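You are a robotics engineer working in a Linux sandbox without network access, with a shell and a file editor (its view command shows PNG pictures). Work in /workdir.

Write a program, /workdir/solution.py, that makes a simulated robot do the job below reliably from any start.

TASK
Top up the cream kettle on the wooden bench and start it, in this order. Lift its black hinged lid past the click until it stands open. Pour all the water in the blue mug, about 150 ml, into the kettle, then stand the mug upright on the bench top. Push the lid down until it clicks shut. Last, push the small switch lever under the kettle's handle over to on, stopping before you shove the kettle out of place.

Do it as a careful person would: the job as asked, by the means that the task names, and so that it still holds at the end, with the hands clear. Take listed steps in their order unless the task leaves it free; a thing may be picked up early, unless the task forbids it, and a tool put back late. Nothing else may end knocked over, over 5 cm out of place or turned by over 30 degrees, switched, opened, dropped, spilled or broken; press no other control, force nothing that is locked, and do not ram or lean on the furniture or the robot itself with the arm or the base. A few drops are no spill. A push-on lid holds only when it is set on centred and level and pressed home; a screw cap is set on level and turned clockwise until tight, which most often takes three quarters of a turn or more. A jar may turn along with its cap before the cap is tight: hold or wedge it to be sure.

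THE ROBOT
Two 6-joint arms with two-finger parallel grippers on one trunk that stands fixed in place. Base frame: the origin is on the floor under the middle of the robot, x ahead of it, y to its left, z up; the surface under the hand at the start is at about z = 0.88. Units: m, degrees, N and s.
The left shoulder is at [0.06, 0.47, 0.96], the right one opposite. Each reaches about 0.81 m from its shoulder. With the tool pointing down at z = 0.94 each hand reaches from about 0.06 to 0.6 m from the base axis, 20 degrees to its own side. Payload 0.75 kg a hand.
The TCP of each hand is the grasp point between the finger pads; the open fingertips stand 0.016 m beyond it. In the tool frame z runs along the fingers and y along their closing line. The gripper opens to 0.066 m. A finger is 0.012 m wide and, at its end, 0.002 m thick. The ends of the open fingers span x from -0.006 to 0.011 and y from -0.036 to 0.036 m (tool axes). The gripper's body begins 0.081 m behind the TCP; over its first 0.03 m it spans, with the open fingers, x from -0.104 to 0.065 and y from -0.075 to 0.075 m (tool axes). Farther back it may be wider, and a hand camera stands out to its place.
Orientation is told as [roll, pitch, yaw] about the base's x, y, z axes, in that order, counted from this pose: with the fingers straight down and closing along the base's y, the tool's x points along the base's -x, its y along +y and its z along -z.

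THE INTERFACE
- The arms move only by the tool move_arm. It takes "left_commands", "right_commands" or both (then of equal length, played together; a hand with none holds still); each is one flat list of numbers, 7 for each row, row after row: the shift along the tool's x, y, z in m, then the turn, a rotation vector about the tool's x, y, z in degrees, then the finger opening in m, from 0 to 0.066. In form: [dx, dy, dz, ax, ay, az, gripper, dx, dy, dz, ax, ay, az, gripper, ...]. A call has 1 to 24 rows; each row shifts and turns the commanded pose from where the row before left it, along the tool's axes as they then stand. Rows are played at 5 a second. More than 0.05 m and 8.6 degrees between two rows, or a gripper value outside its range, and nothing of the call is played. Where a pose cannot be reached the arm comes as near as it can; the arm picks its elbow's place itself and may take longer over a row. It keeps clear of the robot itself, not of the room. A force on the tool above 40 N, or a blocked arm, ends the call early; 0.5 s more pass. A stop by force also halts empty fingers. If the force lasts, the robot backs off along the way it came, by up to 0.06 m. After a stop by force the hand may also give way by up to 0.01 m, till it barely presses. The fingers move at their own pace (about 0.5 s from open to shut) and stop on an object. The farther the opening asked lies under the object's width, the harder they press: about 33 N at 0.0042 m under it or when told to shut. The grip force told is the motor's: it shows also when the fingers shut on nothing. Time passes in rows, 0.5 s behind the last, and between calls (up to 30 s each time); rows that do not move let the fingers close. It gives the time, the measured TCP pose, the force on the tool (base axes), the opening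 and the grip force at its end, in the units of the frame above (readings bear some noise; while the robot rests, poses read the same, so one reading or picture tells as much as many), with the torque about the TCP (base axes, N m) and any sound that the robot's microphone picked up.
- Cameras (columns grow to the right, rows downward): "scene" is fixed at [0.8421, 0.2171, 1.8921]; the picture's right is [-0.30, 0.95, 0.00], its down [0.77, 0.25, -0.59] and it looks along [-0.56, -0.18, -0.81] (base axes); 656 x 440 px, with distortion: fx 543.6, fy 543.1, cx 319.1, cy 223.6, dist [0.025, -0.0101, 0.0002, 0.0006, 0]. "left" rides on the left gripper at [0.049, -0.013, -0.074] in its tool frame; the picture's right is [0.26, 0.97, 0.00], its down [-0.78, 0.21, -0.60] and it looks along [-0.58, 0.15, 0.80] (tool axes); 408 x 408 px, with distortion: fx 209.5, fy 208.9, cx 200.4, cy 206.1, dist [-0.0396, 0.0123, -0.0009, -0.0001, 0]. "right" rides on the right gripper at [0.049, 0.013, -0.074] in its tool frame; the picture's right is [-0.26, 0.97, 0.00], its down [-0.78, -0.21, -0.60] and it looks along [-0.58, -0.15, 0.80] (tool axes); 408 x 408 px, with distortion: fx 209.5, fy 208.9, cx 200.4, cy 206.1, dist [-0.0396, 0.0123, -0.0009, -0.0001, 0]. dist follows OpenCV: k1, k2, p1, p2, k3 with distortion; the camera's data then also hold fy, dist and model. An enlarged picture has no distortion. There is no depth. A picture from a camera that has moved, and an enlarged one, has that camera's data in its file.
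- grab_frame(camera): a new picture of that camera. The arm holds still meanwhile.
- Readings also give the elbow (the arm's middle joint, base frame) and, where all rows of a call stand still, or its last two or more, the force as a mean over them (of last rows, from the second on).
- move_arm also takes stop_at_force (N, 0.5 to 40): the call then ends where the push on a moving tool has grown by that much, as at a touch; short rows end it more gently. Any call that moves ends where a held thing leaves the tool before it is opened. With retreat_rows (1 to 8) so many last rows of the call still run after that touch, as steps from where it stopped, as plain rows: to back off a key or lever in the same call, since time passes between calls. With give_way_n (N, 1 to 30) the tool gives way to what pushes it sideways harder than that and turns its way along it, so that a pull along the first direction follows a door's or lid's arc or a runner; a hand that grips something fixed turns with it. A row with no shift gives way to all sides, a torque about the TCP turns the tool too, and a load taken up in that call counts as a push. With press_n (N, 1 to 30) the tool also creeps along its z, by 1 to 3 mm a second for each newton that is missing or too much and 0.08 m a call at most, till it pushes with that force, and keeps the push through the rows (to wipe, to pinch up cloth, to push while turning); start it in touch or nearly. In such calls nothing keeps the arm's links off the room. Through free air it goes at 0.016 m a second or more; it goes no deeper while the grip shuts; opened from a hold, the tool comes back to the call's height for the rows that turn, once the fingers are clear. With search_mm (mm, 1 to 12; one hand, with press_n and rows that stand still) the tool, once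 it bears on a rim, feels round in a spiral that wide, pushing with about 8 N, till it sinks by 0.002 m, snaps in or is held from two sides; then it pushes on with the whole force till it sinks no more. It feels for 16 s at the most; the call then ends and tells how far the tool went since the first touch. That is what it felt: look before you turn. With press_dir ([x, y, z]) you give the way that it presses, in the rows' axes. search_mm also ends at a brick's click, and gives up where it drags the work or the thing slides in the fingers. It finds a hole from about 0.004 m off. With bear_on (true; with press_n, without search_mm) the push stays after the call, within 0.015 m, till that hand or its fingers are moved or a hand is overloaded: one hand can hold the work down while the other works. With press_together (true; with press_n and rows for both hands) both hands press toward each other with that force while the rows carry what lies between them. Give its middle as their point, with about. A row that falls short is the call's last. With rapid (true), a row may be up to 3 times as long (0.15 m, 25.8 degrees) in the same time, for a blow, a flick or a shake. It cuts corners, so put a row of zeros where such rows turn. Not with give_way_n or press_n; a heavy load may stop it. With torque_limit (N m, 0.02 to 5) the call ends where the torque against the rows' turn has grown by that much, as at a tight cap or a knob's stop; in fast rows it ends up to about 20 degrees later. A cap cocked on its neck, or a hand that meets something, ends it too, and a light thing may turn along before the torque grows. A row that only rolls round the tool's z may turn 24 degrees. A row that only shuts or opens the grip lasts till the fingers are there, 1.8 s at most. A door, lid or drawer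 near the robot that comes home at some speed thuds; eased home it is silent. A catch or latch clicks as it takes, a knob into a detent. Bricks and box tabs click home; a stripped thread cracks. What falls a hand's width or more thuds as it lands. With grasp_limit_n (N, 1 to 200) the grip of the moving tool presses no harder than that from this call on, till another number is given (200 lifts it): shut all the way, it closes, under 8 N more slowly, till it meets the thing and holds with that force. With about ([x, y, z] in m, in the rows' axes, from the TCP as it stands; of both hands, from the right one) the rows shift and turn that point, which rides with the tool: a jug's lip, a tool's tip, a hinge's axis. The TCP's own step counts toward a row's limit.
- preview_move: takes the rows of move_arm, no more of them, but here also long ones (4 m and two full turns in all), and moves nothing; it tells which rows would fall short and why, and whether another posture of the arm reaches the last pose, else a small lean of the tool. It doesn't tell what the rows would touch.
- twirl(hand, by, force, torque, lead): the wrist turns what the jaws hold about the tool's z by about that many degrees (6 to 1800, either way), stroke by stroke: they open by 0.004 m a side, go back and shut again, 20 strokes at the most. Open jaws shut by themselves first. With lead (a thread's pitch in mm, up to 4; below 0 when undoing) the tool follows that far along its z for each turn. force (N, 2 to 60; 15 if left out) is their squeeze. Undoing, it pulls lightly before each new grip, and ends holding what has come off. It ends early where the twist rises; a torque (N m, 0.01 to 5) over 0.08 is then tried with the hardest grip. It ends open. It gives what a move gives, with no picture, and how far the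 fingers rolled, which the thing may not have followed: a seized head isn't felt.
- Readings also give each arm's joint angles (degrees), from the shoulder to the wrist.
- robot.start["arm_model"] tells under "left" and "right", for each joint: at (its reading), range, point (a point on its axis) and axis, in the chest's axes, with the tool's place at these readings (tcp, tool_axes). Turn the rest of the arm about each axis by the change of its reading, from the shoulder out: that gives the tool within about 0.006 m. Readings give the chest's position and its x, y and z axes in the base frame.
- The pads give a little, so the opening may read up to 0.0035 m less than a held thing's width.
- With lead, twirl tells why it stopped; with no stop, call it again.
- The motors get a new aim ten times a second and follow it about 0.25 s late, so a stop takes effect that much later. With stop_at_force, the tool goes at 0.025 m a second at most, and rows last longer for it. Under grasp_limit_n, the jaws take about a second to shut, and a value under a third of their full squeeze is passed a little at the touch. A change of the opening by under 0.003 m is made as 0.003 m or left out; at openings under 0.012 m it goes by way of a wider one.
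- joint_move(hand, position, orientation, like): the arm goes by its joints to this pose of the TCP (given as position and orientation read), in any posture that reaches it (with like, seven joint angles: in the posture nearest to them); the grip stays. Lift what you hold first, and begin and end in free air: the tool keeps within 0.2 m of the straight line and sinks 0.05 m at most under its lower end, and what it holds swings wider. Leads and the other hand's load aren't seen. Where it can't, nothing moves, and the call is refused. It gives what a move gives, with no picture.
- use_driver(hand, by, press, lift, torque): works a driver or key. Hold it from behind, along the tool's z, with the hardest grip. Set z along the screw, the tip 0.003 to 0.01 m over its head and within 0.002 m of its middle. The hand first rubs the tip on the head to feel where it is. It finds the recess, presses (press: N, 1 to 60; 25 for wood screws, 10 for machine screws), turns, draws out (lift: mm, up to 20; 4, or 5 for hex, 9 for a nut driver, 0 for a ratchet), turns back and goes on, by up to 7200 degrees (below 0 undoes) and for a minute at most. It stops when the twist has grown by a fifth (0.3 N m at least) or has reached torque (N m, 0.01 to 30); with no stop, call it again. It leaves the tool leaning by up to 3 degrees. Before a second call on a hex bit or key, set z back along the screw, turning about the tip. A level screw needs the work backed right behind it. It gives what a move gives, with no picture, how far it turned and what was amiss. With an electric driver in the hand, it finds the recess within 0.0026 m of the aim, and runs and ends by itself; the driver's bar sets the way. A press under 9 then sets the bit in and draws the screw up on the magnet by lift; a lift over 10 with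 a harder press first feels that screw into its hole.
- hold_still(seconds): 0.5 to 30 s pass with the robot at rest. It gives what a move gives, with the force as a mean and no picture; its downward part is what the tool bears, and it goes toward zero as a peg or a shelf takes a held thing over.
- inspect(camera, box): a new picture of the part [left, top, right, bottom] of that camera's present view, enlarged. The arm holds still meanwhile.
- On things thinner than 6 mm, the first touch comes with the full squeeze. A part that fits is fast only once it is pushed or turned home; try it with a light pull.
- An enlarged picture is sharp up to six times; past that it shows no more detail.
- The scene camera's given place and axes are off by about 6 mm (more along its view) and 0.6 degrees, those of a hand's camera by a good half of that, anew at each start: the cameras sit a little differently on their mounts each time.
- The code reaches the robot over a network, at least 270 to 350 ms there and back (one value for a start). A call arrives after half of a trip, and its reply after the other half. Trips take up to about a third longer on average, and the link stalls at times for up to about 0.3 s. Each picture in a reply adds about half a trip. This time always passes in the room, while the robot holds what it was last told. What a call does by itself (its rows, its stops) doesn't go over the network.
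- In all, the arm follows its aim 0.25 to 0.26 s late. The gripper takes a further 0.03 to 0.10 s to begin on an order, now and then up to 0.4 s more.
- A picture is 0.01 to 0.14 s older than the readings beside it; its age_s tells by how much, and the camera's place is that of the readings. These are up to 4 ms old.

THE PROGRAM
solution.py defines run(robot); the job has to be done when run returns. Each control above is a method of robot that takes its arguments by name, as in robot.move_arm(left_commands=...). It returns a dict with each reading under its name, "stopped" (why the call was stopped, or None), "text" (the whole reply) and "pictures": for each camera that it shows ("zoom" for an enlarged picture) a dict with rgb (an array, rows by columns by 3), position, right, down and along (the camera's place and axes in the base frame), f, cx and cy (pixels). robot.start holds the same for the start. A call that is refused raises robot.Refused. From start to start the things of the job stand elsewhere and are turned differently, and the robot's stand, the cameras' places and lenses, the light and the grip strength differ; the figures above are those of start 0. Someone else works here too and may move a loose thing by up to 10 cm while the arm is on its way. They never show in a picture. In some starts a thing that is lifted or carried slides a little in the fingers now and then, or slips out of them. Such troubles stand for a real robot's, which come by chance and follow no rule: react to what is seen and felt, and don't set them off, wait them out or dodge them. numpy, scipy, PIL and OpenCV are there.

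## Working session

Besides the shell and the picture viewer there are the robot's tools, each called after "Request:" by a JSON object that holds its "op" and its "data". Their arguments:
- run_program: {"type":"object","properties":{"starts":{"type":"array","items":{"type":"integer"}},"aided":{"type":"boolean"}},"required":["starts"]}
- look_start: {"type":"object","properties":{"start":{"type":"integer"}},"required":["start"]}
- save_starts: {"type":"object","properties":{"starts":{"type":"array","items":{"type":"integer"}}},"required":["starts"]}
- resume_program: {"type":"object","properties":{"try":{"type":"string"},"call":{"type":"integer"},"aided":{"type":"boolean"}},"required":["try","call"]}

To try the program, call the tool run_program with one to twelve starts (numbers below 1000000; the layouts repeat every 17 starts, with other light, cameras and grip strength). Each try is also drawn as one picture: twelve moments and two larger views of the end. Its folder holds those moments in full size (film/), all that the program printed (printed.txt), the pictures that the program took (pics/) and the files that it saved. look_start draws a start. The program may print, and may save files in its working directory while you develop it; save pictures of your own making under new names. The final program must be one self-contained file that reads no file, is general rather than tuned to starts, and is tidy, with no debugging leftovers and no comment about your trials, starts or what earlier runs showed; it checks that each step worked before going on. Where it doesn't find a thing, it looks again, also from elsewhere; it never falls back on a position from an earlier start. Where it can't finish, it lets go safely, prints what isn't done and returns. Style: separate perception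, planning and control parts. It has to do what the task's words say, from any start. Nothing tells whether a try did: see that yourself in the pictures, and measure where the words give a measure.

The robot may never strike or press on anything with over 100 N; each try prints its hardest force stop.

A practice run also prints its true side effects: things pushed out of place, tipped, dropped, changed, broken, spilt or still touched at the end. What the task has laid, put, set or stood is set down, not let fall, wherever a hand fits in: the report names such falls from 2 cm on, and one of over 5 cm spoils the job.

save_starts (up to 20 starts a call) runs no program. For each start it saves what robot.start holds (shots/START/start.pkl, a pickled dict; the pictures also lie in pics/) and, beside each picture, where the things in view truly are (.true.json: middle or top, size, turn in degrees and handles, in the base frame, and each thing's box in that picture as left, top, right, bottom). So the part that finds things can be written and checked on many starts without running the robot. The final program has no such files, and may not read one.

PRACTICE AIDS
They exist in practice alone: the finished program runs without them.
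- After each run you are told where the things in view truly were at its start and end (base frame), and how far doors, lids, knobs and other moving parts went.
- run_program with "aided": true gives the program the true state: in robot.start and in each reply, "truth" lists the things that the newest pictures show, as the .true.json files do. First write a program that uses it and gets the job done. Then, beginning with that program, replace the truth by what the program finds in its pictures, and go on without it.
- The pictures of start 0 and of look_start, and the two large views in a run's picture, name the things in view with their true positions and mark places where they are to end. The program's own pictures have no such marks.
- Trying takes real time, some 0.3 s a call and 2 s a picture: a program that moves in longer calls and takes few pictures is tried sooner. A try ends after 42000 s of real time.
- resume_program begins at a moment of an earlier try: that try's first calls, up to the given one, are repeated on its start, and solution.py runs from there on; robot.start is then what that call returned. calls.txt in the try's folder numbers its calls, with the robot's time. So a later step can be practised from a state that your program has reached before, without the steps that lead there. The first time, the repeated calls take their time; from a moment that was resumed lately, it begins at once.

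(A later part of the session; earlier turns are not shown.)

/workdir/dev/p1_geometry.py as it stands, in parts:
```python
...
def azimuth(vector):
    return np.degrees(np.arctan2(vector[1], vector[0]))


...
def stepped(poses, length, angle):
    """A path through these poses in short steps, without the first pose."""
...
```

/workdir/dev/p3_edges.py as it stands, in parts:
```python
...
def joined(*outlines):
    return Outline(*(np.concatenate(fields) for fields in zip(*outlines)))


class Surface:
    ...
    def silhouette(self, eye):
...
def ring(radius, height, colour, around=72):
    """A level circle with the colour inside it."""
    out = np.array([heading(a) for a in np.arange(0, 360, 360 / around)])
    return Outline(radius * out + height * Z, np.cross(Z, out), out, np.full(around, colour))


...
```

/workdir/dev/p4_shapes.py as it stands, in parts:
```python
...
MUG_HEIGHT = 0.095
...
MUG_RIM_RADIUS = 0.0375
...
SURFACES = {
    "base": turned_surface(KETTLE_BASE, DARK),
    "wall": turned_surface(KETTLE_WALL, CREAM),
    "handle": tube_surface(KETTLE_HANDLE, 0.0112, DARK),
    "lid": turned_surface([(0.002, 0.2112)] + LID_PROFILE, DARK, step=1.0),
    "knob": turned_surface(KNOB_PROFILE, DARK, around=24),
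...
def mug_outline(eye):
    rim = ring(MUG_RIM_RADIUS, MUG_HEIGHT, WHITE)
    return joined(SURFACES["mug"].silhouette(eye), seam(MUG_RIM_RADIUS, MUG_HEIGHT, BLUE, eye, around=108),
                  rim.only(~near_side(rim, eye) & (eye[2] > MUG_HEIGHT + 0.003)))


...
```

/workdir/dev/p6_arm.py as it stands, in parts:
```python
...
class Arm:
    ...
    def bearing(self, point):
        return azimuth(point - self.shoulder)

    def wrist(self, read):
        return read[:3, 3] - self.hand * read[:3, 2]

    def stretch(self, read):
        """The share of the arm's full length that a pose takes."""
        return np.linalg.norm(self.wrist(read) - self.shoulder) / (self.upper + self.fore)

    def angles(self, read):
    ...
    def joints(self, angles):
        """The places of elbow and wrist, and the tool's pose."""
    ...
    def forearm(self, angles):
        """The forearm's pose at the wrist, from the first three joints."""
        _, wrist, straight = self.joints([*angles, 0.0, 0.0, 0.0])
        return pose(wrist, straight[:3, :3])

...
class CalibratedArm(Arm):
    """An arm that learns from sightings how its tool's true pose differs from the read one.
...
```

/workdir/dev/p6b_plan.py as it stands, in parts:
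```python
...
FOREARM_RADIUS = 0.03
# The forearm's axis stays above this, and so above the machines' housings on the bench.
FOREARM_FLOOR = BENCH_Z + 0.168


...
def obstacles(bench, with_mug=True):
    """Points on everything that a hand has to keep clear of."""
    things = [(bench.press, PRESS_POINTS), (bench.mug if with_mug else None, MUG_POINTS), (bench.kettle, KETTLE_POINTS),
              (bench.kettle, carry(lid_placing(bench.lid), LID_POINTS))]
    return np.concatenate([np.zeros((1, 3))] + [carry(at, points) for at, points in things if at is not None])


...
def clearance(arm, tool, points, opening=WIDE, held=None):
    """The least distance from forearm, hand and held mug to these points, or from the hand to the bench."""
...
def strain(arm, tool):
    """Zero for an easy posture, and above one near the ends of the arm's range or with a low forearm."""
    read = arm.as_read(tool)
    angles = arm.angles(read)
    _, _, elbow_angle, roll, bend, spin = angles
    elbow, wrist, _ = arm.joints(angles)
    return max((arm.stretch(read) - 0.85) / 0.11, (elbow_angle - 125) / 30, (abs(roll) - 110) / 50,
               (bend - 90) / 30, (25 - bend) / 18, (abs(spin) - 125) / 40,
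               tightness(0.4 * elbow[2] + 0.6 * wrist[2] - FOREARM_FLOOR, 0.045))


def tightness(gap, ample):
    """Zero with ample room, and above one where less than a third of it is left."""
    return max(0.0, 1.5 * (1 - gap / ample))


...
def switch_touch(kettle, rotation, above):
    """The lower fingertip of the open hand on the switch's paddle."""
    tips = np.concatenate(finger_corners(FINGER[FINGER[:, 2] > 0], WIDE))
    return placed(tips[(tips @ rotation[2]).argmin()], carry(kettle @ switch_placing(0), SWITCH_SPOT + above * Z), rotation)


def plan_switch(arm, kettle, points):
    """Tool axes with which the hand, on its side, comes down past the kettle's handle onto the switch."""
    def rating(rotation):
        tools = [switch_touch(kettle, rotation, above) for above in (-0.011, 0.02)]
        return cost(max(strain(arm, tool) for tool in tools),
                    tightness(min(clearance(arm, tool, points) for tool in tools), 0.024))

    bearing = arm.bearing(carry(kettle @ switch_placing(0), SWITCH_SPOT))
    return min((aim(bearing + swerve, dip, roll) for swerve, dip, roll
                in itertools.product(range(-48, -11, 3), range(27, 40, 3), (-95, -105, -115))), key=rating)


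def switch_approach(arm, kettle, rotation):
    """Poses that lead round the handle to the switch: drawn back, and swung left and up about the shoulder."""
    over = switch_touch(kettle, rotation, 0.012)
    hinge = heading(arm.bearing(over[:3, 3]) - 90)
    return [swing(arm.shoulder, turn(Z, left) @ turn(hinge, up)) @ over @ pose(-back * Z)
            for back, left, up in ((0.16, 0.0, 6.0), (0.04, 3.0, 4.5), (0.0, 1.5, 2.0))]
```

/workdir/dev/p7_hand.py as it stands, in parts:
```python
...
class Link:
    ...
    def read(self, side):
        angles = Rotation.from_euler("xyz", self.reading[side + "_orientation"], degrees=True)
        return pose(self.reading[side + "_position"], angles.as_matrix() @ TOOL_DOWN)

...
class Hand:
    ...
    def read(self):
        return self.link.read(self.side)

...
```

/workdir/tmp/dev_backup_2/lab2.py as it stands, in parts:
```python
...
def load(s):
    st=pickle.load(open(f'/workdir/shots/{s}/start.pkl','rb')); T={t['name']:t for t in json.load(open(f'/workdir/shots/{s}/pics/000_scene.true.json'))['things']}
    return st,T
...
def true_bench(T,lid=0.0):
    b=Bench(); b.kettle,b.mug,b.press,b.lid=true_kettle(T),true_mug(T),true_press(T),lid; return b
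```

```bash
cd /workdir; cat dev/base.py dev/lab3.py dev/tfind.py dev/tplan.py dev/t4.py dev/t7.py
```

```text
import pickle,json,sys,os,time
for f in ['p0_head','p1_geometry','p3_edges']: exec(open(f'/workdir/dev/{f}.py').read())
from mont import montage
np.set_printoptions(suppress=True,precision=4,linewidth=160)
def draw(view,outline,s=1.5,im=None,reach=2):
    if im is None: im=cv2.resize(view.picture['rgb'],None,fx=s,fy=s,interpolation=cv2.INTER_CUBIC)
    here,across,gap,st=nearest_edges(view,outline,reach)
    fr=view.sample(view.free,here)
    for p,g,t,f in zip(here,gap,st,fr):
        c=(0,255,0) if t>0.2 and abs(g)<1.5 else ((255,0,0) if f>0.5 else (0,0,255))
        cv2.circle(im,tuple(np.round(((p+0.5)*s-0.5)*8).astype(int).tolist()),8,c,-1,cv2.LINE_AA,3)
    return im
def ray(view,uv):
    p=view.picture; K=np.array([[p['f'],0,p['cx']],[0,p.get('fy',p['f']),p['cy']],[0,0,1]])
    xy=cv2.undistortPoints(np.array(uv,float).reshape(-1,1,2),K,np.array(p.get('dist',np.zeros(5)))).reshape(-1,2)
    return np.c_[xy,np.ones(len(xy))]@view.camera[:3,:3].T
def rectify(view,frame,xr,yr,res):
    """picture resampled on the x-y plane of frame"""
    xs=np.arange(xr[0],xr[1],res); ys=np.arange(yr[1],yr[0],-res)
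    P=np.stack([*np.meshgrid(xs,ys),np.zeros((len(ys),len(xs)))],-1)
    uv=view.pixels(carry(frame,P)).astype(np.float32)
    im=cv2.remap(view.picture['rgb'],uv[...,0],uv[...,1],cv2.INTER_CUBIC)
    im=(255*(im/255.)**0.6).astype(np.uint8)
    for x in np.arange(np.ceil(xr[0]*100),xr[1]*100):
        c=int(round((x/100-xr[0])/res)); im[::4,c:c+1]=(0,255,255); cv2.putText(im,str(int(x)),(c+2,12),0,0.4,(255,0,0),1)
    for y in np.arange(np.ceil(yr[0]*100),yr[1]*100):
        r=int(round((yr[1]-y/100)/res)); im[r:r+1,::4]=(0,255,255); cv2.putText(im,str(int(y)),(2,r-2),0,0.4,(255,0,0),1)
    return im
def read_pose(r,side): return pose(r[side+'_position'],Rotation.from_euler('xyz',r[side+'_orientation'],degrees=True).as_matrix()@TOOL_DOWN)
"""instrumented run of the real job"""
import sys; sys.path.insert(0,'/workdir/dev')
from base import *
SRC=globals().get('SRC')
exec(open('/workdir/dev/lab2.py').read())
LOG=[]; MOVES=[]; OUT=open('trace.txt','w'); ST={'truth':{},'job':None}
def note(*a): print(*a,file=OUT,flush=True)
def mm(v): return np.round(np.asarray(v)*1000,1)
def caller(d=2):
    f=sys._getframe(d); n=[]
    while f and len(n)<2:
        c=f.f_code.co_name
        if (c in Job.__dict__ or c=='survey') and c not in('__init__','check_mug'): n.append(c)
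        f=f.f_back
    return n[0] if n else '-'
_call=Link.call
def call(s,name,**a):
    r=_call(s,name,**a)
    if 'truth' in r and r['truth']: ST['truth']=truth(r)
    if name in('move_arm','hold_still'):
        e=[l for l in r['text'].split('\n') if not l.startswith(('left_','right_','chest','clock','right joints','left joints','stop','the hardest','hardest'))]
        side='left' if 'left_commands' in a else 'right'
        MOVES.append(dict(side=side,where=caller(),cmd=s.commands[side],reading={k:v for k,v in r.items() if k not in('pictures','truth')}))
        if e or r['stopped']:
            note('   !',caller(),side,r['clock'],(r['stopped'] or '')[:100],*e)
            if r['stopped'] or any('click' not in l for l in e): print('   !',caller(),side,r['clock'],(r['stopped'] or '')[:100],*[l[:100] for l in e])
    return r
Link.call=call
_look=Hand.look
def look(s):
    v=_look(s); b=ST['job'].bench
    LOG.append(dict(tag=caller(),side=s.side,pic=v.picture,camera=v.camera,tool=s.tool,read=s.read,g=s.width,mount=s.mount,q=s.link.reading[s.side+'_joint angles'],truth=ST['truth'],kettle=b.kettle,mug=b.mug,lid=b.lid,held=s.held,clock=s.link.reading['clock'])); v.log=LOG[-1]; ST['view']=v
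    return v
Hand.look=look
_scene=Watch.scene
def scene(s):
    v=_scene(s); LOG.append(dict(tag=caller(),side='scene',pic=v.picture,camera=v.camera,truth=ST['truth'],lid=s.bench.lid)); v.log=LOG[-1]; return v
Watch.scene=scene
_fit=fit_shape
def fit_shape(view,shape,expected,*a):
    f=_fit(view,shape,expected,*a)
    if hasattr(view,'log'):
        L=view.log; L.update(drawn=draw(view,seen_outline(view,shape,f.pose)),fit=f.pose,at=expected,support=f.support,count=f.count)
        sh=apart(expected@inv(f.pose)@L['tool'],L['tool']); x=''
        if L['held'] is not None and 'mug' in L['truth']:
            m=L['truth']['mug']; K=ST.get('K'); 
            c=carry(f.pose,[0.019,0,0.0475]); x=f"tilt {tilt_of(f.pose):.0f} true {m['tilt']} centre err {mm(c-L['kettle'][:3,3]-(m['centre']-K[:3,3]))} g {L['g']}"
        note(len(LOG)-1,L['clock'],L['tag'],L['side'][0],f'sup {f.support:.2f} {f.count} shift {sh[0]*1000:.1f} {sh[1]:.1f}',x)
    return f
_fk=find_kettle
def find_kettle(view):
    k=_fk(view); T=ST['truth']
    if 'kettle' in T: ST['K']=true_kettle(T)
    note(len(LOG)-1,'find kettle',None if k is None else (mm(k[:2,3]),round(azimuth(k[:,0]),1)),'true',(mm(ST['K'][:2,3]),T['kettle']['yaw'],T.get('kettle lid',{}).get('now')) if 'kettle' in T else None); return k
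_nm=Bench.note_mug
def note_mug(s,view,seen):
    _nm(s,view,seen); T=ST['truth']
    note('    mug',mm(s.mug[:2,3]),round(azimuth(s.mug[:,0])),f'{s.handle.max():.2f}',f"err {mm((s.mug-s.kettle)[:3,3]-(true_mug(T)-ST['K'])[:3,3])} {wrap(azimuth(s.mug[:,0])-T['mug']['yaw']):.0f}" if 'mug' in T and 'K' in ST and s.kettle is not None else '')
Bench.note_mug=note_mug
_move=Hand.move
def move(s,*tools,**k):
    _move(s,*tools,**k)
    if 'push' in k: note('    push',caller(),s.side[0],np.round(np.linalg.norm(k['push']),1),'off',mm((s.tool-tools[-1])[:3,3]),'F',np.round(s.link.reading[s.side+'_ft_force']).astype(int),'g',s.width)
Hand.move=move
_lg=lamp_glows
def lamp_glows(view,kettle):
    face=carry(kettle@switch_placing(SWITCH_ON),box_points((0.104,-0.006,0.042),(0.119,0.006,0.042),0.001)); l=view.sample(view.light,view.pixels(face))
    note('    lamp',np.round([l.max(),np.median(l)],2),'free',view.sample(view.free,view.pixels(face)).mean().round(2),'true',ST['truth'].get('kettle switch',{}).get('now')); return _lg(view,kettle)
_lso=lid_angle
def lid_angle(view,kettle):
    o=seen_outline(view,partial(lid_outline,LID_OPEN),kettle); note('    lid match',round(view.match(o.only(o.points[:,2]>BENCH_Z+KNOB[2]+0.02),slack=3.0),2)); return _lso(view,kettle)
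_init=Job.__init__
def init(s,robot): _init(s,robot); ST['job']=s; ST['truth']=truth(robot.start)
Job.__init__=init
_run=run
def run(robot):
    try: _run(robot)
    finally: pickle.dump(LOG,open('log.pkl','wb')); pickle.dump(MOVES,open('moves.pkl','wb'))
from lab2 import *
np.set_printoptions(precision=1)
for s in eval(sys.argv[1]):
    st,T=load(s); K=true_kettle(T); M=true_mug(T); P=true_press(T); t=time.time()
    v=View(st['pictures']['scene']); k=find_kettle(v); t1=time.time()-t
    if k is None: print(s,'no kettle'); continue
    d=(k-K)[:3,3]; hide_kettle(v,k); p=find_press(v); t2=time.time()-t; m=find_mug(v)
    o=f'{s} k {d[:2]*1000} yaw {azimuth(k[:,0])-90:.1f} | press {None if p is None else ((p-P)[:2,3]-d[:2])*1000} | mug '
    if m is not None: 
        h=handle_scores(v,m); f=refine(v,mug_outline,m,m,m[:3,3],standing_spread(v)); o+=f'{f.support:.2f} {f.count} {((m-M)[:2,3]-d[:2])*1000} handle {wrap(h.argmax()-T["mug"]["yaw"]):.0f} {h.max():.2f}'
    print(o,'%.1f %.1f %.1f'%(t1,t2,time.time()-t))
from lab2 import *
for s in eval(sys.argv[1]):
    st,T=load(s); b=true_bench(T,82); K,M=b.kettle,b.mug; R=Arm(st,'right'); L=Arm(st,'left'); t=time.time()
    pts=obstacles(b,False); o=plan_pinch(R,M,K,pts); G=wall_pinch(M,*o[1:]); held=inv(G)@M; pl=plan_pouring(R,K,pts,held); path=pour_path(K,held,*pl[1:])
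    A=np.array([R.angles(p) for p in path]); t1=time.time()-t
    r=plan_route(R,pose(0.05*Z)@G,path[0],pts,0,held); rp=stepped([pose(0.05*Z)@G,*r],0.01,5)
    b.lid=0; t=time.time(); p2=obstacles(b); rot=plan_switch(L,K,p2); S=switch_touch(K,rot,-0.011); e,w,_=L.joints(L.angles(S))
    print(s,'%.2f sw %d dip %d h %d room %.3f'%(o.cost,o.bearing-R.bearing(M[:3,3]),o.dip,wrap(azimuth(M[:,0])-o.bearing+90),clearance(R,G,pts,0.035)),'| route %d room %.3f str %.2f'%(len(r),min(clearance(R,p,pts,0,held) for p in rp),max(R.stretch(p) for p in rp)),'| pour %.2f aside %d swerve %d str %.2f room %.3f'%(pl.cost,wrap(pl.lip_angle-azimuth(-inv(held)[:3,3])),pl.direction-R.bearing(K[:3,3])-90,max(R.stretch(p) for p in path),min(clearance(R,p,pts,0.01) for p in path)),A[-1,3:].round(),'| sw %d dip %d str %.3f room %.3f h %.3f'%(azimuth(rot[:,2])-L.bearing(S[:3,3]),-np.degrees(np.arcsin(rot[2,2])),L.stretch(S),clearance(L,S,p2),0.4*e[2]+0.6*w[2]),'%.1f %.1f'%(t1,time.time()-t))
from lab2 import *
for s in range(17):
    st,T=load(s); b=true_bench(T); K=b.kettle; L=CalibratedArm(st,'left'); pts=obstacles(b); rot=plan_switch(L,K,pts); o=f'{s}'
    S=switch_approach(L,K,rot)+[switch_touch(K,rot,0.01),switch_touch(K,rot,-0.011)]
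    for a,c in zip(S,S[1:]):
        P=stepped([a,c],0.005,2); o+=f' | c{min(clearance(L,t,pts) for t in P)*1000:.0f} s{max(strain(L,t) for t in P):.2f}'
    v=View(st['pictures']['left']); m=inv(read_pose(st,'left'))@v.camera
    sb=lookout(L,m,carry(K,0.18*Z),0.36,55); r=plan_route(L,sb,S[0],pts); P=stepped([sb,*r],0.01,4)
    print(o,'| route',len(r),f'c{min(clearance(L,t,pts) for t in P)*1000:.0f} s{max(strain(L,t) for t in P):.2f}',L.angles(S[0]).round(),L.angles(S[-1]).round())
from lab2 import *
np.set_printoptions(precision=1)
def mug_outline2(eye):
    body = SURFACES["mug"].silhouette(eye)
    near = seam(MUG_RIM_RADIUS, MUG_HEIGHT, BLUE, eye, 120)
    if eye[2] < MUG_HEIGHT + 0.003: return joined(body,near)
    rim = ring(MUG_RIM_RADIUS, MUG_HEIGHT, WHITE)
    return joined(body, near, rim.only(unit((eye-rim.points)*[1,1,0])[:,None,:].__matmul__(rim.outward[:,:,None])[:,0,0]<0.15))
def seam(radius, height, colour, eye, around=72):
    circle = ring(radius, height, colour, around)
    near = (unit((eye - circle.points) * [1, 1, 0]) * circle.outward).sum(1) > 0.15
    return circle._replace(outward=np.tile(Z, (len(near), 1))).only(near)
def fit_held(view,held,shape):
    starts=[swing(PAD,turn(Y,a))@held for a in range(-24,25,8)]
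    return max((refine(view,shape,s,held,PAD,[5,10,5,0.004,0.002,0.004]) for s in starts),key=lambda f:f.count)
def shrunk(p,k):
    return {**p,'rgb':cv2.resize(p['rgb'],None,fx=1/k,fy=1/k,interpolation=cv2.INTER_AREA),'f':p['f']/k,'fy':p.get('fy',p['f'])/k,'cx':(p['cx']+.5)/k-.5,'cy':(p['cy']+.5)/k-.5}
def geo(held):
    ax=held[:3,2]; fw=unit(np.cross(Y,ax)); fw*=np.sign(fw[2]); e=TIP_EDGE-carry(held,MUG_HEIGHT*Z)
    return 'dip %.0f depth %.1f ahead %.1f roll %.1f'%(np.degrees(np.arcsin(-ax[2])),-e@ax*1000,e@fw*1000,np.degrees(np.arcsin(ax[1])))
SH=3
ims=[];lab=[]
for run in sys.argv[1:]:
    L=pickle.load(open(f'/workdir/runs/{run}/log.pkl','rb')); held=None; o=run; K=None
    for i,l in enumerate(L):
        if 'kettle' in l['truth']: K=true_kettle(l['truth'])
        if l['side']!='right' or l['held'] is None: continue
        if l['tag']=='take_mug': held=l['held']; print(run,'planned',geo(held))
        v=View(shrunk(l['pic'],SH)); v.camera=l['mount']
        for f in finger_corners(np.r_[FINGER,FINGER_ROOT],l['g']): v.cover(f,1)
        f=fit_held(v,held,mug_outline2); st=step_between(held,f.pose); dp=carry(f.pose@inv(held),PAD)-PAD; held=f.pose
        m=l['truth'].get('mug'); w=l['tool']@held
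        if l['tag']=='take_mug' or i==14 or np.linalg.norm(st[:3])>2.5 or f.support<0.6:
            print(run,i,'%.2f %d'%(f.support,f.count),geo(held),'tilt %.0f/%d'%(tilt_of(w),m['tilt']),(carry(w,[0.019,0,0.0475])-l['kettle'][:3,3]-(m['centre']-K[:3,3]))*1000)
            ims.append(draw(v,seen_outline(v,mug_outline2,held),s=3)); lab.append(f'{run} {i}')
        o+=' %.2f'%f.support
    print('    ',o)
montage(ims[:16],'/workdir/tmp/a.png',cols=4,size=380,labels=lab)
```

```bash
cd /workdir; cat dev/lab2.py dev/t5.py dev/t6.py dev/mont2.py; ls shots; ls runs | tail -20; cat runs/017_start14/trace.txt | head -120
```

```text
"""experiment harness"""
from base import *
for f in ['p4_shapes','p5_find','p6_arm','p6b_plan','p7_hand','p8_job']: exec(open(f'/workdir/dev/{f}.py').read())
def truth(r): return {t['name']:t for t in r.get('truth',[])}
def true_kettle(T): 
    k=T['kettle']; return standing(np.array(k['centre'])-0.031*heading(k['yaw']),k['yaw'])
def true_mug(T): 
    k=T['mug']; return standing(np.array(k['centre'])-0.019*heading(k['yaw']),k['yaw'])
def load(s):
    st=pickle.load(open(f'/workdir/shots/{s}/start.pkl','rb')); T={t['name']:t for t in json.load(open(f'/workdir/shots/{s}/pics/000_scene.true.json'))['things']}
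    return st,T
def true_press(T): return standing(T['badge press ram']['centre'],0)
def true_bench(T,lid=0.0):
    b=Bench(); b.kettle,b.mug,b.press,b.lid=true_kettle(T),true_mug(T),true_press(T),lid; return b
from lab2 import *
import glob
st,T=load(0); A={s:Arm(st,s) for s in SIDES}; rows=[]
for f in sorted(sum([glob.glob(f'/workdir/runs/{p}*/moves.pkl') for p in sys.argv[1:]],[])):
    M=pickle.load(open(f,'rb')); best={}
    for m in M:
        r=m['reading']; s=m['side']; F=np.linalg.norm(r[s+'_ft_force']); k=A[s].stretch(read_pose(r,s)); key=m['where'][:9]+s[0]
        rows.append((k,F)); b=best.get(key,(0,0)); best[key]=(max(b[0],F),max(b[1],k))
    print(f.split('/')[3],' '.join(f'{k} {F:.0f}/{s:.3f}' for k,(F,s) in best.items() if F>24 or s>0.94))
R=np.array(rows)
for lo,hi in ((0,.8),(.8,.86),(.86,.9),(.9,.92),(.92,.94),(.94,.95),(.95,.96),(.96,.97),(.97,1)):
    x=R[(R[:,0]>=lo)&(R[:,0]<hi),1]
    if len(x): print(lo,hi,len(x),np.percentile(x,[50,90,100]).round())
from lab2 import *
np.set_printoptions(precision=3)
for s in eval(sys.argv[1]):
    st,T=load(s); b=true_bench(T); K=b.kettle; L=CalibratedArm(st,'left'); pts=obstacles(b); pts=pts[np.linalg.norm(pts[:,:2]-K[:2,3],axis=1)<0.16]
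    sw=np.array(T['badge press ram']['centre'])+[-0.159,0.727,0]; bearing=L.bearing(carry(K@switch_placing(0),SWITCH_SPOT)); R=[]
    for swerve,dip,roll in itertools.product(range(-39,-8,3),range(24,46,3),(-85,-95,-105,-115,-125)):
        rot=aim(bearing+swerve,dip,roll); tools=[switch_touch(K,rot,a) for a in (-0.011,0.02)]
        e,w,_=L.joints(L.angles(tools[0])); P=np.linspace(e,w,30); over=P[P[:,1]>sw[1]-0.055]
        t=min(tools,key=lambda t:clearance(L,t,pts)); local=carry(inv(t),pts); boxes=HAND_BOXES+[(lo-Y*WIDE/2,hi+Y*WIDE/2) for lo,hi in FINGER_BOXES]; g=[box_gap(local,*x) for x in boxes]
        R.append((swerve,dip,roll,L.stretch(tools[0]),over[:,2].min() if len(over) else 2,min(g),np.argmin(g)))
    R=np.array(R); print(s,'box y',sw[1])
    for c in (0.002,0.005,0.008,0.012):
        Q=R[R[:,5]>=c]; print('  c',c,'least stretch',Q[Q[:,3].argmin()],'highest',(lambda Z_:Z_[Z_[:,4].argmax()])(Q[Q[:,3]<max(0.955,Q[:,3].min()+0.005)]))
import sys,pickle; sys.path.insert(0,'/workdir/dev')
from mont import montage
ims=[];lab=[]
for a in sys.argv[3:]:
    run,idx=a.split(':'); L=pickle.load(open(f'/workdir/runs/{run}/log.pkl','rb'))
    for i in idx.split(','):
        raw=i.endswith('r'); i=int(i.rstrip('r')); ims.append(L[i]['pic']['rgb'] if raw else L[i].get('drawn',L[i]['pic']['rgb'])); lab.append(f"{run} {i} {L[i]['tag']}")
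montage(ims,'/workdir/tmp/a.png',cols=int(sys.argv[1]),size=int(sys.argv[2]),labels=lab)
0
1
10
11
12
13
14
15
16
2
3
4
5
6
7
8
9
007_start7
008_start0
009_start0
010_start0
011_start0
012_start0
013_start0
014_start0
014_start11
014_start8
015_start0
015_start11
016_start0
016_start11
017_start12
017_start14
017_start15
017_start16
017_start2
017_start5
-1 find kettle (array([504.3,  -3.8]), np.float64(90.4)) true (array([502.,   0.]), 90.0, -0.0)
    mug [ 582.2 -181.5] 73 0.00 err [-0.8 -2.5  0.4] 168
0 find kettle (array([504.6,  -3.7]), np.float64(90.5)) true (array([502.,   0.]), 90.0, -0.0)
1 13.3 survey r sup 0.91 212 shift 6.7 3.9 
2 13.3 survey l sup 0.78 207 shift 9.4 3.4 
    lid match 0.0
3 16.5 holding_kettle r sup 0.71 109 shift 6.1 1.1 
4 19.2 holding_kettle r sup 0.90 112 shift 0.5 0.3 
    push press_rim r 8.0 off [ 1.3 -0.2  3.2] F [ 1  1 18] g 0.0
5 26.6 holding_knob l sup 0.79 136 shift 6.3 0.8 
6 29.4 holding_knob l sup 0.79 73 shift 1.9 0.5 
    push unlatch_lid l 1.0 off [ 0.  -0.7 -3. ] F [-5  2 -9] g 0.0229
    push unlatch_lid l 2.5 off [-0.2 -0.6 -2.7] F [ 0 -4 -9] g 0.0229
    push unlatch_lid l 4.0 off [-0.2 -0.6 -2.5] F [ 0 -4 -9] g 0.0229
    push unlatch_lid l 5.5 off [ 0.  -0.3 -2.2] F [ 10 -13  -2] g 0.0229
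    push unlatch_lid l 7.0 off [ 1.2  5.1 14.5] F [ -3   3 -11] g 0.0226
7 find kettle (array([505. ,  -3.5]), np.float64(89.1)) true (array([502.5,   1. ]), 89.0, 81.9)
8 59.8 survey r sup 0.86 200 shift 1.2 0.4 
9 59.8 survey l sup 0.83 225 shift 1.7 0.5 
    lid match 0.55
    mug [ 584.6 -179.1] -93 0.89 err [1.4 0.5 3.4] 2
11 68.6 take_mug r sup 0.96 59 shift 3.1 0.5 
    mug [ 587.6 -180.2] -93 0.62 err [ 4.4 -0.6  1.6] 2
12 76.9 take_mug r sup 0.51 17 shift 1.9 1.3 tilt 0 true 12 centre err [ -1.2 -16.5   6.5] g 0.0057
13 82.3 pour l sup 0.82 309 shift 3.1 0.4 
14 82.3 pour r sup 0.50 19 shift 1.4 0.8 tilt 25 true 29 centre err [-12.   -8.8   7.2] g 0.0057
14 82.3 pour r sup 0.68 32 shift 2.4 3.8 tilt 30 true 29 centre err [-3.4 -4.8  6.2] g 0.0057
15 86.7 pour r sup 0.57 27 shift 0.2 0.6 tilt 41 true 40 centre err [-3.3 -2.6  7.1] g 0.0055
16 89.7 pour r sup 0.71 42 shift 5.9 4.8 tilt 51 true 50 centre err [2.6 0.5 5. ] g 0.0055
   ! pour right 91.8 stopped in row 4 (right hand): the force on the tool passed its limit at 40 N (the readings are from
   ! pour right 94.3 stopped in row 8 (right hand): the force on the tool passed its limit at 40 N (the readings are from
17 94.3 release_mug r sup 0.86 42 shift 1.3 5.2 tilt 32 true 31 centre err [ 3.8 -0.3  3.8] g 0.0057
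   ! release_mug right 96.6 stopped in row 3 (right hand): the force on the tool passed its limit at 40 N (the readings are from
18 96.6 release_mug r sup 0.86 43 shift 0.4 0.4 tilt 30 true 30 centre err [ 3.7 -0.6  3.6] g 0.0057
   ! release_mug right 99.1 stopped in row 3 (right hand): the force on the tool passed its limit at 40 N (the readings are from
19 99.1 release_mug r sup 0.87 46 shift 0.7 1.3 tilt 28 true 28 centre err [ 5.7 -0.1  3.6] g 0.0057
   ! release_mug right 101.0 stopped in row 3 (right hand): the force on the tool passed its limit at 40 N (the readings are from
20 101.0 release_mug r sup 0.84 42 shift 0.8 1.5 tilt 26 true 25 centre err [ 4.3 -0.9  3.1] g 0.0057
   ! release_mug right 102.9 stopped in row 3 (right hand): the force on the tool passed its limit at 40 N (the readings are from
21 102.9 release_mug r sup 0.71 36 shift 0.3 0.7 tilt 25 true 24 centre err [ 4.2 -1.8  2.7] g 0.0057
   ! release_mug right 104.8 stopped in row 3 (right hand): the force on the tool passed its limit at 40 N (the readings are from
22 104.8 release_mug r sup 0.71 38 shift 0.3 1.9 tilt 25 true 24 centre err [ 4.5 -1.7  2.9] g 0.0057
   ! release_mug right 106.7 stopped in row 3 (right hand): the force on the tool passed its limit at 40 N (the readings are from
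23 106.7 release_mug r sup 0.73 40 shift 0.2 1.4 tilt 24 true 23 centre err [ 5.8 -2.6  2.4] g 0.0055
   ! release_mug right 108.7 stopped in row 3 (right hand): the force on the tool passed its limit at 40 N (the readings are from
```

View /workdir/start0/pics/000_scene.png

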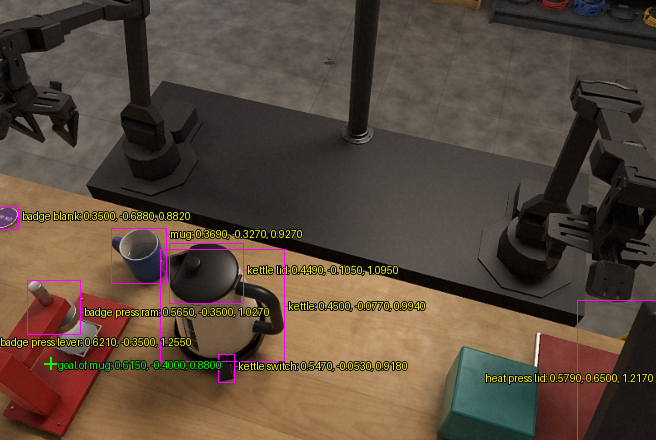

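```bash
cd /workdir; grep -n -A6 "def mug_outline" tmp/dev_backup_2/p4_shapes.py; cp -r dev tmp/dev_backup_3; for s in 0 5 12 14; do python3 - <<E
import json
T=json.load(open('/workdir/shots/$s/pics/000_scene.true.json'))
print($s,[(t['name'],t.get('centre'),t.get('size')) for t in T['things']]); print({k:v for k,v in T.items() if k!='things'})
E
done
```

```text
104:def mug_outline(eye):
105-    body = SURFACES["mug"].silhouette(eye)
106-    if eye[2] < MUG_HEIGHT + 0.005:
107-        return body
108-    return joined(body, ring(MUG_RIM_RADIUS, MUG_HEIGHT, WHITE))
109-
110-
0 [('kettle lid', [0.449, -0.105, 1.095], None), ('mug', [0.369, -0.327, 0.927], [0.116, 0.078, 0.095]), ('kettle', [0.45, -0.077, 0.994], [0.219, 0.156, 0.196]), ('merchandise bench', None, [2.76, 0.72]), ('kettle switch', [0.547, -0.053, 0.918], None), ('heat press heat knob', [0.4, 0.427, 0.932], None), ('badge press ram', [0.565, -0.35, 1.027], None), ('heat press lid', [0.579, 0.65, 1.217], None), ('badge press lever', [0.621, -0.35, 1.255], None), ('badge blank', [0.35, -0.688, 0.882], [0.058, 0.058, 0.005]), ('badge blank', [0.44, -0.688, 0.882], [0.058, 0.058, 0.005])]
{'time_s': 0.0}
5 [('kettle lid', [0.399, -0.095, 1.095], None), ('mug', [0.463, -0.272, 0.927], [0.116, 0.078, 0.095]), ('kettle', [0.4, -0.067, 0.994], [0.219, 0.156, 0.196]), ('merchandise bench', None, [2.76, 0.72]), ('kettle switch', [0.497, -0.043, 0.918], None), ('heat press lid', [0.529, 0.55, 1.217], None), ('badge press ram', [0.515, -0.45, 1.027], None), ('heat press heat knob', [0.35, 0.327, 0.932], None), ('badge press lever', [0.571, -0.45, 1.255], None), ('heat press power switch', [0.356, 0.277, 0.934], None), ('badge blank', [0.3, -0.678, 0.882], [0.058, 0.058, 0.005]), ('badge blank', [0.39, -0.678, 0.882],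 [0.058, 0.058, 0.005]), ('badge blank', [0.48, -0.678, 0.882], [0.058, 0.058, 0.005])]
{'time_s': 0.0}
12 [('kettle lid', [0.499, -0.001, 1.095], None), ('mug', [0.401, -0.192, 0.927], [0.116, 0.078, 0.095]), ('kettle', [0.5, 0.026, 0.994], [0.219, 0.156, 0.196]), ('merchandise bench', None, [2.76, 0.72]), ('kettle switch', [0.597, 0.05, 0.918], None), ('badge blank', [0.4, -0.585, 0.882], [0.058, 0.058, 0.005]), ('badge press ram', [0.615, -0.45, 1.027], None), ('heat press lid', [0.629, 0.55, 1.217], None), ('badge blank', [0.49, -0.585, 0.882], [0.058, 0.058, 0.005]), ('badge press lever', [0.671, -0.45, 1.255], None), ('badge blank', [0.58, -0.585, 0.882], [0.058, 0.058, 0.005])]
{'time_s': 0.0}
14 [('kettle lid', [0.501, 0.003, 1.095], None), ('mug', [0.579, -0.194, 0.927], [0.116, 0.078, 0.095]), ('kettle', [0.502, 0.031, 0.994], [0.219, 0.156, 0.196]), ('merchandise bench', None, [2.76, 0.72]), ('kettle switch', [0.599, 0.055, 0.918], None), ('badge press ram', [0.565, -0.4, 1.027], None), ('heat press lid', [0.579, 0.6, 1.217], None), ('badge blank', [0.402, -0.58, 0.882], [0.058, 0.058, 0.005]), ('badge press lever', [0.621, -0.4, 1.255], None), ('badge blank', [0.492, -0.58, 0.882], [0.058, 0.058, 0.005]), ('badge blank', [0.582, -0.58, 0.882], [0.058, 0.058, 0.005])]
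{'time_s': 0.0}
```

```bash
cd /workdir/dev; python3 t5.py 016 017; grep -h -E "push|!" ../runs/017_start15/trace.txt | cut -c1-150; grep -h -E "push|!" ../runs/017_start12/trace.txt | cut -c1-150;  grep -h -E "push|!" ../runs/016_start11/trace.txt | cut -c1-150
```

```text
016_start0 holding_kl 25/0.964 unlatch_ll 37/0.934 pourr 27/0.896 push_to_cl 33/0.950 switch_onl 26/0.955
016_start11 holding_kl 26/0.943 pourr 27/0.906 push_to_cl 29/0.977 switch_onl 30/0.986
017_start12 press_rimr 28/0.790 pourr 33/0.936 push_to_cl 25/0.939 switch_onl 28/0.946
017_start14 top_upr 26/0.935 pourr 37/0.999 release_mr 39/0.985
017_start15 press_rimr 28/0.654 holding_kl 27/0.953 pourr 25/0.864 push_to_cl 35/0.950 switch_onl 31/0.957
017_start16 pourr 33/0.931
017_start2 unlatch_ll 25/0.878 pourr 28/0.910 push_to_cl 25/0.927
017_start5 press_rimr 28/0.611 holding_kl 25/0.909
0 0.8 241 [11. 18. 28.]
0.8 0.86 164 [13. 22. 26.]
0.86 0.9 143 [17. 25. 29.]
0.9 0.92 46 [18. 25. 33.]
0.92 0.94 58 [15. 30. 37.]
0.94 0.95 18 [14. 31. 33.]
0.95 0.96 10 [25. 29. 31.]
0.96 0.97 2 [28. 31. 31.]
0.97 1 15 [20. 38. 39.]
    push press_rim r 8.0 off [1.4 0.4 3. ] F [ 5  5 27] g 0.0
    push unlatch_lid l 1.0 off [0.7 0.1 2.2] F [-2  2 -6] g 0.0226
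    push unlatch_lid l 2.5 off [0.7 0.3 2.6] F [ 4 -7 -3] g 0.0226
    push unlatch_lid l 4.0 off [0.9 0.3 3.1] F [ 2 -3 -8] g 0.0226
    push unlatch_lid l 5.5 off [1.4 0.5 4.6] F [ -1  -2 -12] g 0.0226
    push unlatch_lid l 7.0 off [ 2.2  2.9 13.1] F [  8 -11  -5] g 0.0226
    push push_to_click l 0.0 off [0.1 1.3 1.4] F [ 3 -2  6] g 0.0205
    push push_to_click l 2.0 off [ 0.6 -0.  -0.3] F [-8 14  1] g 0.0205
    push push_to_click l 4.0 off [ 0.7 -0.1 -0.6] F [-6 10  5] g 0.0205
    push push_to_click l 6.0 off [ 0.7  0.4 -0.7] F [ 6 -6  4] g 0.0205
    push push_to_click l 9.0 off [-1.2  1.6 -1.1] F [ 16 -24  20] g 0.0205
   ! push_to_click left 173.3  heard: click
    push push_to_click l 12.0 off [-1.1  0.3 -3.9] F [-12  16  18] g 0.0205
    push push_to_click l 0.0 off [-0.6 -0.6  3.3] F [-11   9   3] g 0.0655
    push push_to_click l 1.5 off [-0.  -0.7  2.5] F [-17  11   4] g 0.065
   ! push_to_click left 207.6  heard: click
    push push_to_click l 3.0 off [-1.4  0.8 -8.7] F [ 3 -3  7] g 0.065
    push press_rim r 8.0 off [ 1.  -0.7  2.9] F [ 7  9 25] g 0.0
    push unlatch_lid l 1.0 off [-0.3 -0.3 -2.1] F [-10   8 -12] g 0.0229
    push unlatch_lid l 2.5 off [-0.2 -0.1 -1.1] F [ 8 -8  0] g 0.0229
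    push unlatch_lid l 4.0 off [0.4 1.  3.5] F [ 5 -6 -5] g 0.0229
    push unlatch_lid l 5.5 off [1.  1.  5.5] F [-1  2 -1] g 0.0229
    push unlatch_lid l 7.0 off [1.  1.  5.7] F [-6  5 -8] g 0.0229
    push press_rim r 10.5 off [ 1.4 -2.1  2.8] F [-6 -8 14] g 0.0
    push unlatch_lid l 8.5 off [1.2 1.2 6.7] F [-5  5 -7] g 0.0229
    push press_rim r 12.0 off [ 1.6 -2.3  2.8] F [ 2 -2 21] g 0.0
    push unlatch_lid l 10.0 off [2.8 2.2 9.9] F [ -5   5 -10] g 0.0226
    push push_to_click l 0.0 off [0.8 1.2 3.4] F [-1  4  7] g 0.0226
    push push_to_click l 2.0 off [0.8 1.1 3. ] F [ 2  0 14] g 0.0226
   ! push_to_click left 174.7  heard: click
    push push_to_click l 4.0 off [0.7 0.3 0.4] F [ 2 -2 16] g 0.0226
    push push_to_click l 0.0 off [ 0.  -0.1  3.5] F [ 3 -2  6] g 0.0655
    push push_to_click l 1.5 off [0.5 0.  1.6] F [10 -4  9] g 0.065
   ! push_to_click left 207.9  the left forearm leant on something, up to 8 N heard: click
    push push_to_click l 3.0 off [-0.6 -0.6 -5.9] F [-23  10   4] g 0.0658
   ! switch_on left 210.3  the left forearm leant on something, up to 5 N
    push press_rim r 8.0 off [ 0.  -1.8  1.8] F [13 12 15] g 0.0
    push unlatch_lid l 1.0 off [-0.2 -0.6 -2.7] F [  0   0 -11] g 0.0227
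    push unlatch_lid l 2.5 off [-0.6 -0.3 -2.5] F [ -3   3 -15] g 0.0227
    push unlatch_lid l 4.0 off [-0.9 -0.4 -2.6] F [  1  -4 -12] g 0.0227
    push unlatch_lid l 5.5 off [-0.9 -0.3 -2.1] F [ -7   6 -16] g 0.0227
    push unlatch_lid l 7.0 off [ 2.4  5.3 19.7] F [ -4   4 -12] g 0.0225
    push push_to_click l 0.0 off [0.8 1.6 2. ] F [ 6 -7  9] g 0.0227
    push push_to_click l 2.0 off [0.8 1.5 1.8] F [-1  5  6] g 0.0225
    push push_to_click l 4.0 off [0.9 1.6 1.4] F [0 0 9] g 0.0225
   ! push_to_click left 168.8  heard: click
    push push_to_click l 6.0 off [ 0.6  0.8 -1. ] F [-5  7  9] g 0.0225
    push push_to_click l 0.0 off [-0.4  0.4  2.3] F [ 3 -1  5] g 0.0653
    push push_to_click l 1.5 off [0.1 0.1 1.5] F [12 -6  6] g 0.0653
   ! push_to_click left 202.1  heard: click
    push push_to_click l 3.0 off [-0.5  0.3 -6.7] F [-25  14   2] g 0.0653
```

```bash
cd /workdir/dev; python3 - <<'E'
import re
def sub(f,a,b):
    s=open(f).read(); assert s.count(a)==1,(f,a,s.count(a)); open(f,'w').write(s.replace(a,b))
sub('p4_shapes.py','''def mug_outline(eye):
    rim = ring(''','''def mug_outline(eye):
    return joined(SURFACES["mug"].silhouette(eye), ring(MUG_RIM_RADIUS, MUG_HEIGHT, WHITE))


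def held_mug_outline(eye):
    """The mug's edges from close by, where the blue wall shows below the near rim."""
    rim = ring(''')
sub('p6b_plan.py','''# The forearm's axis stays above this, and so above the machines' housings on the bench.
FOREARM_FLOOR = BENCH_Z + 0.168
''','''# Machines stand on the bench to the left of this y, with housings of this height at their near side.
HOUSING_EDGE, HOUSING_TOP = 0.22, BENCH_Z + 0.14
''')
sub('p6b_plan.py','''    elbow, wrist, _ = arm.joints(angles)
    return max((arm.stretch(read) - 0.85) / 0.11, (elbow_angle - 125) / 30, (abs(roll) - 110) / 50,
               (bend - 90) / 30, (25 - bend) / 18, (abs(spin) - 125) / 40,
               tightness(0.4 * elbow[2] + 0.6 * wrist[2] - FOREARM_FLOOR, 0.045))
''','''    forearm = np.linspace(*arm.joints(angles)[:2], 30)
    headroom = forearm[forearm[:, 1] > HOUSING_EDGE, 2].min(initial=2.0) - FOREARM_RADIUS - HOUSING_TOP
    return max((arm.stretch(read) - 0.85) / 0.11, (elbow_angle - 125) / 30, (abs(roll) - 110) / 50,
               (bend - 90) / 30, (25 - bend) / 18, (abs(spin) - 125) / 40, tightness(headroom, 0.03))
''')
sub('p6b_plan.py','''tightness(min(clearance(arm, tool, points) for tool in tools), 0.024))''','''tightness(min(clearance(arm, tool, points) for tool in tools), 0.018))''')
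sub('p6b_plan.py','''itertools.product(range(-48, -11, 3), range(27, 40, 3), (-95, -105, -115))''','''itertools.product(range(-45, -8, 3), range(24, 43, 3), (-85, -95, -105, -115))''')
E
cat > t9.py <<'E'
from lab2 import *
for s in range(17):
    st,T=load(s); b=true_bench(T); K=b.kettle; L=CalibratedArm(st,'left'); pts=obstacles(b); t=time.time(); rot=plan_switch(L,K,pts); t=time.time()-t
    S=switch_touch(K,rot,-0.011); e,w,_=L.joints(L.angles(S)); P=np.linspace(e,w,30); by=T['badge press ram']['centre'][1]+0.7
    br=azimuth(rot[:,2]); dip=-np.degrees(np.arcsin(rot[2,2])); roll=azimuth((aim(br,dip).T@rot)[:,0])
    A=switch_approach(L,K,rot)+[switch_touch(K,rot,0.01),S]; o=''
    for a,c in zip(A,A[1:]):
        Q=stepped([a,c],0.005,2); o+=f' | c{min(clearance(L,t,pts) for t in Q)*1000:.0f} s{max(strain(L,t) for t in Q):.2f}'
    print(s,'sw %d dip %d roll %d stretch %.3f box y %.2f forearm %.3f (%.3f)'%(round(br-L.bearing(S[:3,3])),round(dip),round(roll),L.stretch(S),by,P[P[:,1]>0.22,2].min(initial=2),P[P[:,1]>by-0.03,2].min(initial=2)),o,'%.1fs'%t)
E
python3 t9.py; python3 tfind.py "range(17)"
```

```text
0 sw -28 dip 24 roll -115 stretch 0.940 box y 0.35 forearm 1.063 (2.000)  | c49 s0.49 | c27 s0.87 | c13 s0.87 | c15 s0.86 0.9s
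1 sw -28 dip 24 roll -115 stretch 0.874 box y 0.35 forearm 1.078 (2.000)  | c52 s0.00 | c29 s0.27 | c17 s0.27 | c16 s0.25 0.8s
2 sw -31 dip 30 roll -115 stretch 0.904 box y 0.30 forearm 1.073 (1.099)  | c44 s0.24 | c24 s0.56 | c15 s0.55 | c15 s0.54 0.8s
3 sw -31 dip 30 roll -115 stretch 0.916 box y 0.35 forearm 1.073 (1.121)  | c46 s0.34 | c25 s0.66 | c16 s0.66 | c16 s0.64 0.8s
4 sw -31 dip 27 roll -115 stretch 0.924 box y 0.40 forearm 1.069 (2.000)  | c49 s0.39 | c27 s0.73 | c15 s0.73 | c16 s0.71 0.9s
5 sw -28 dip 24 roll -115 stretch 0.874 box y 0.25 forearm 1.078 (1.078)  | c52 s0.00 | c29 s0.27 | c17 s0.27 | c16 s0.25 0.9s
6 sw -28 dip 27 roll -115 stretch 0.865 box y 0.30 forearm 1.084 (1.119)  | c48 s0.00 | c28 s0.19 | c16 s0.19 | c16 s0.18 0.9s
7 sw -31 dip 27 roll -115 stretch 0.922 box y 0.40 forearm 1.067 (2.000)  | c49 s0.37 | c27 s0.71 | c15 s0.71 | c16 s0.69 0.9s
8 sw -37 dip 39 roll -115 stretch 0.840 box y 0.30 forearm 1.082 (1.119)  | c46 s0.00 | c31 s0.00 | c24 s0.00 | c17 s0.00 1.0s
9 sw -36 dip 39 roll -105 stretch 0.848 box y 0.30 forearm 1.087 (1.118)  | c41 s0.00 | c24 s0.07 | c20 s0.07 | c17 s0.05 0.9s
10 sw -34 dip 33 roll -115 stretch 0.897 box y 0.35 forearm 1.070 (1.129)  | c43 s0.23 | c26 s0.49 | c17 s0.49 | c16 s0.51 0.9s
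11 sw -18 dip 27 roll -85 stretch 0.921 box y 0.25 forearm 1.070 (1.070)  | c14 s0.29 | c0 s0.71 | c0 s0.70 | c6 s0.69 0.9s
12 sw -33 dip 33 roll -105 stretch 0.937 box y 0.25 forearm 1.063 (1.063)  | c34 s0.58 | c14 s0.85 | c12 s0.85 | c11 s0.86 0.9s
13 sw -36 dip 39 roll -105 stretch 0.882 box y 0.50 forearm 1.073 (2.000)  | c34 s0.17 | c19 s0.37 | c18 s0.37 | c15 s0.35 0.9s
14 sw -33 dip 36 roll -105 stretch 0.946 box y 0.30 forearm 1.070 (1.087)  | c31 s0.69 | c15 s0.94 | c14 s0.94 | c14 s0.92 0.9s
15 sw -28 dip 24 roll -115 stretch 0.928 box y 0.35 forearm 1.066 (2.000)  | c48 s0.38 | c26 s0.76 | c13 s0.76 | c14 s0.74 0.9s
16 sw -34 dip 33 roll -115 stretch 0.907 box y 0.30 forearm 1.074 (1.099)  | c45 s0.31 | c26 s0.58 | c18 s0.58 | c16 s0.56 0.9s
0 k [-3.5 -8.9] yaw 0.3 | press [4.5 4.9] | mug 0.63 118 [-2.  -4.1] handle -2 0.38 0.8 1.6 1.9
1 k [1.1 7.1] yaw -0.1 | press [ 7.9 -5.1] | mug 0.72 110 [2.6 2.5] handle -4 0.31 0.7 1.1 1.4
2 k [-6.8 -7.4] yaw -0.1 | press [ 7.8 -0.6] | mug 0.68 87 [-1.  -4.8] handle 168 0.00 0.8 1.5 1.8
3 k [-1.4 -1.8] yaw 0.5 | press [14.4 -2.2] | mug 0.70 126 [ 1.2 -2.1] handle -1 0.78 0.8 1.5 1.9
4 k [ 3.8 -6.1] yaw -0.1 | press [ 3.2 -5.9] | mug 0.61 100 [0.3 0.8] handle -30 0.00 0.8 1.6 1.8
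5 k [ 7.7 11.2] yaw 0.4 | press [ 7.3 12.8] | mug 0.79 72 [-1.4  4.7] handle -2 0.15 0.8 1.2 1.5
6 k [-4.  -6.4] yaw -0.5 | press [ 7.  -7.6] | mug  0.8 1.5 1.8
7 k [17.9  9.8] yaw 1.1 | press [1.1 8.2] | mug 0.66 116 [6.2 8.8] handle -6 0.00 0.8 1.1 1.5
8 k [  3.5 -12.9] yaw 2.2 | press [-26.5   4.9] | mug 0.64 124 [-0.4 -0.8] handle 3 0.03 0.8 1.5 1.8
9 k [-7.5 -2.8] yaw -0.3 | press [ 2.5 -5.2] | mug 0.83 144 [-0.6 -4. ] handle 172 0.00 0.7 1.1 1.4
10 k [-11.6  -9.8] yaw -0.2 | press [ 6.6 -6.2] | mug 0.73 129 [-3.3 -3.7] handle 1 0.24 0.7 1.5 1.8
11 k [8.6 7.3] yaw 0.7 | press [0.4 4.7] | mug 0.73 128 [ 4.1 -0.2] handle 154 0.00 0.8 1.1 1.5
12 k [ -4.3 -13.3] yaw -0.8 | press [ 3.3 -4.7] | mug 0.72 101 [0.7 2.5] handle 1 0.04 0.7 1.5 1.8
13 k [-8.5 12.2] yaw -0.7 | press [9.5 1.8] | mug 0.70 77 [1.2 7. ] handle -1 0.10 0.7 1.1 1.5
14 k [ 2.3 -3.8] yaw 0.4 | press [-1.3 -4.2] | mug 0.85 92 [-0.9 -2.5] handle 168 0.00 0.8 1.5 1.8
15 k [ 3.4 -9.2] yaw -0.3 | press [ 3.6 -6.8] | mug 0.58 79 [1.2 0.9] handle 0 0.00 0.7 1.1 1.4
16 k [ 4.9 -6.2] yaw 0.2 | press [ 8.1 -1.8] | mug 0.84 122 [0.2 0.1] handle 12 0.00 0.7 1.5 1.8
```

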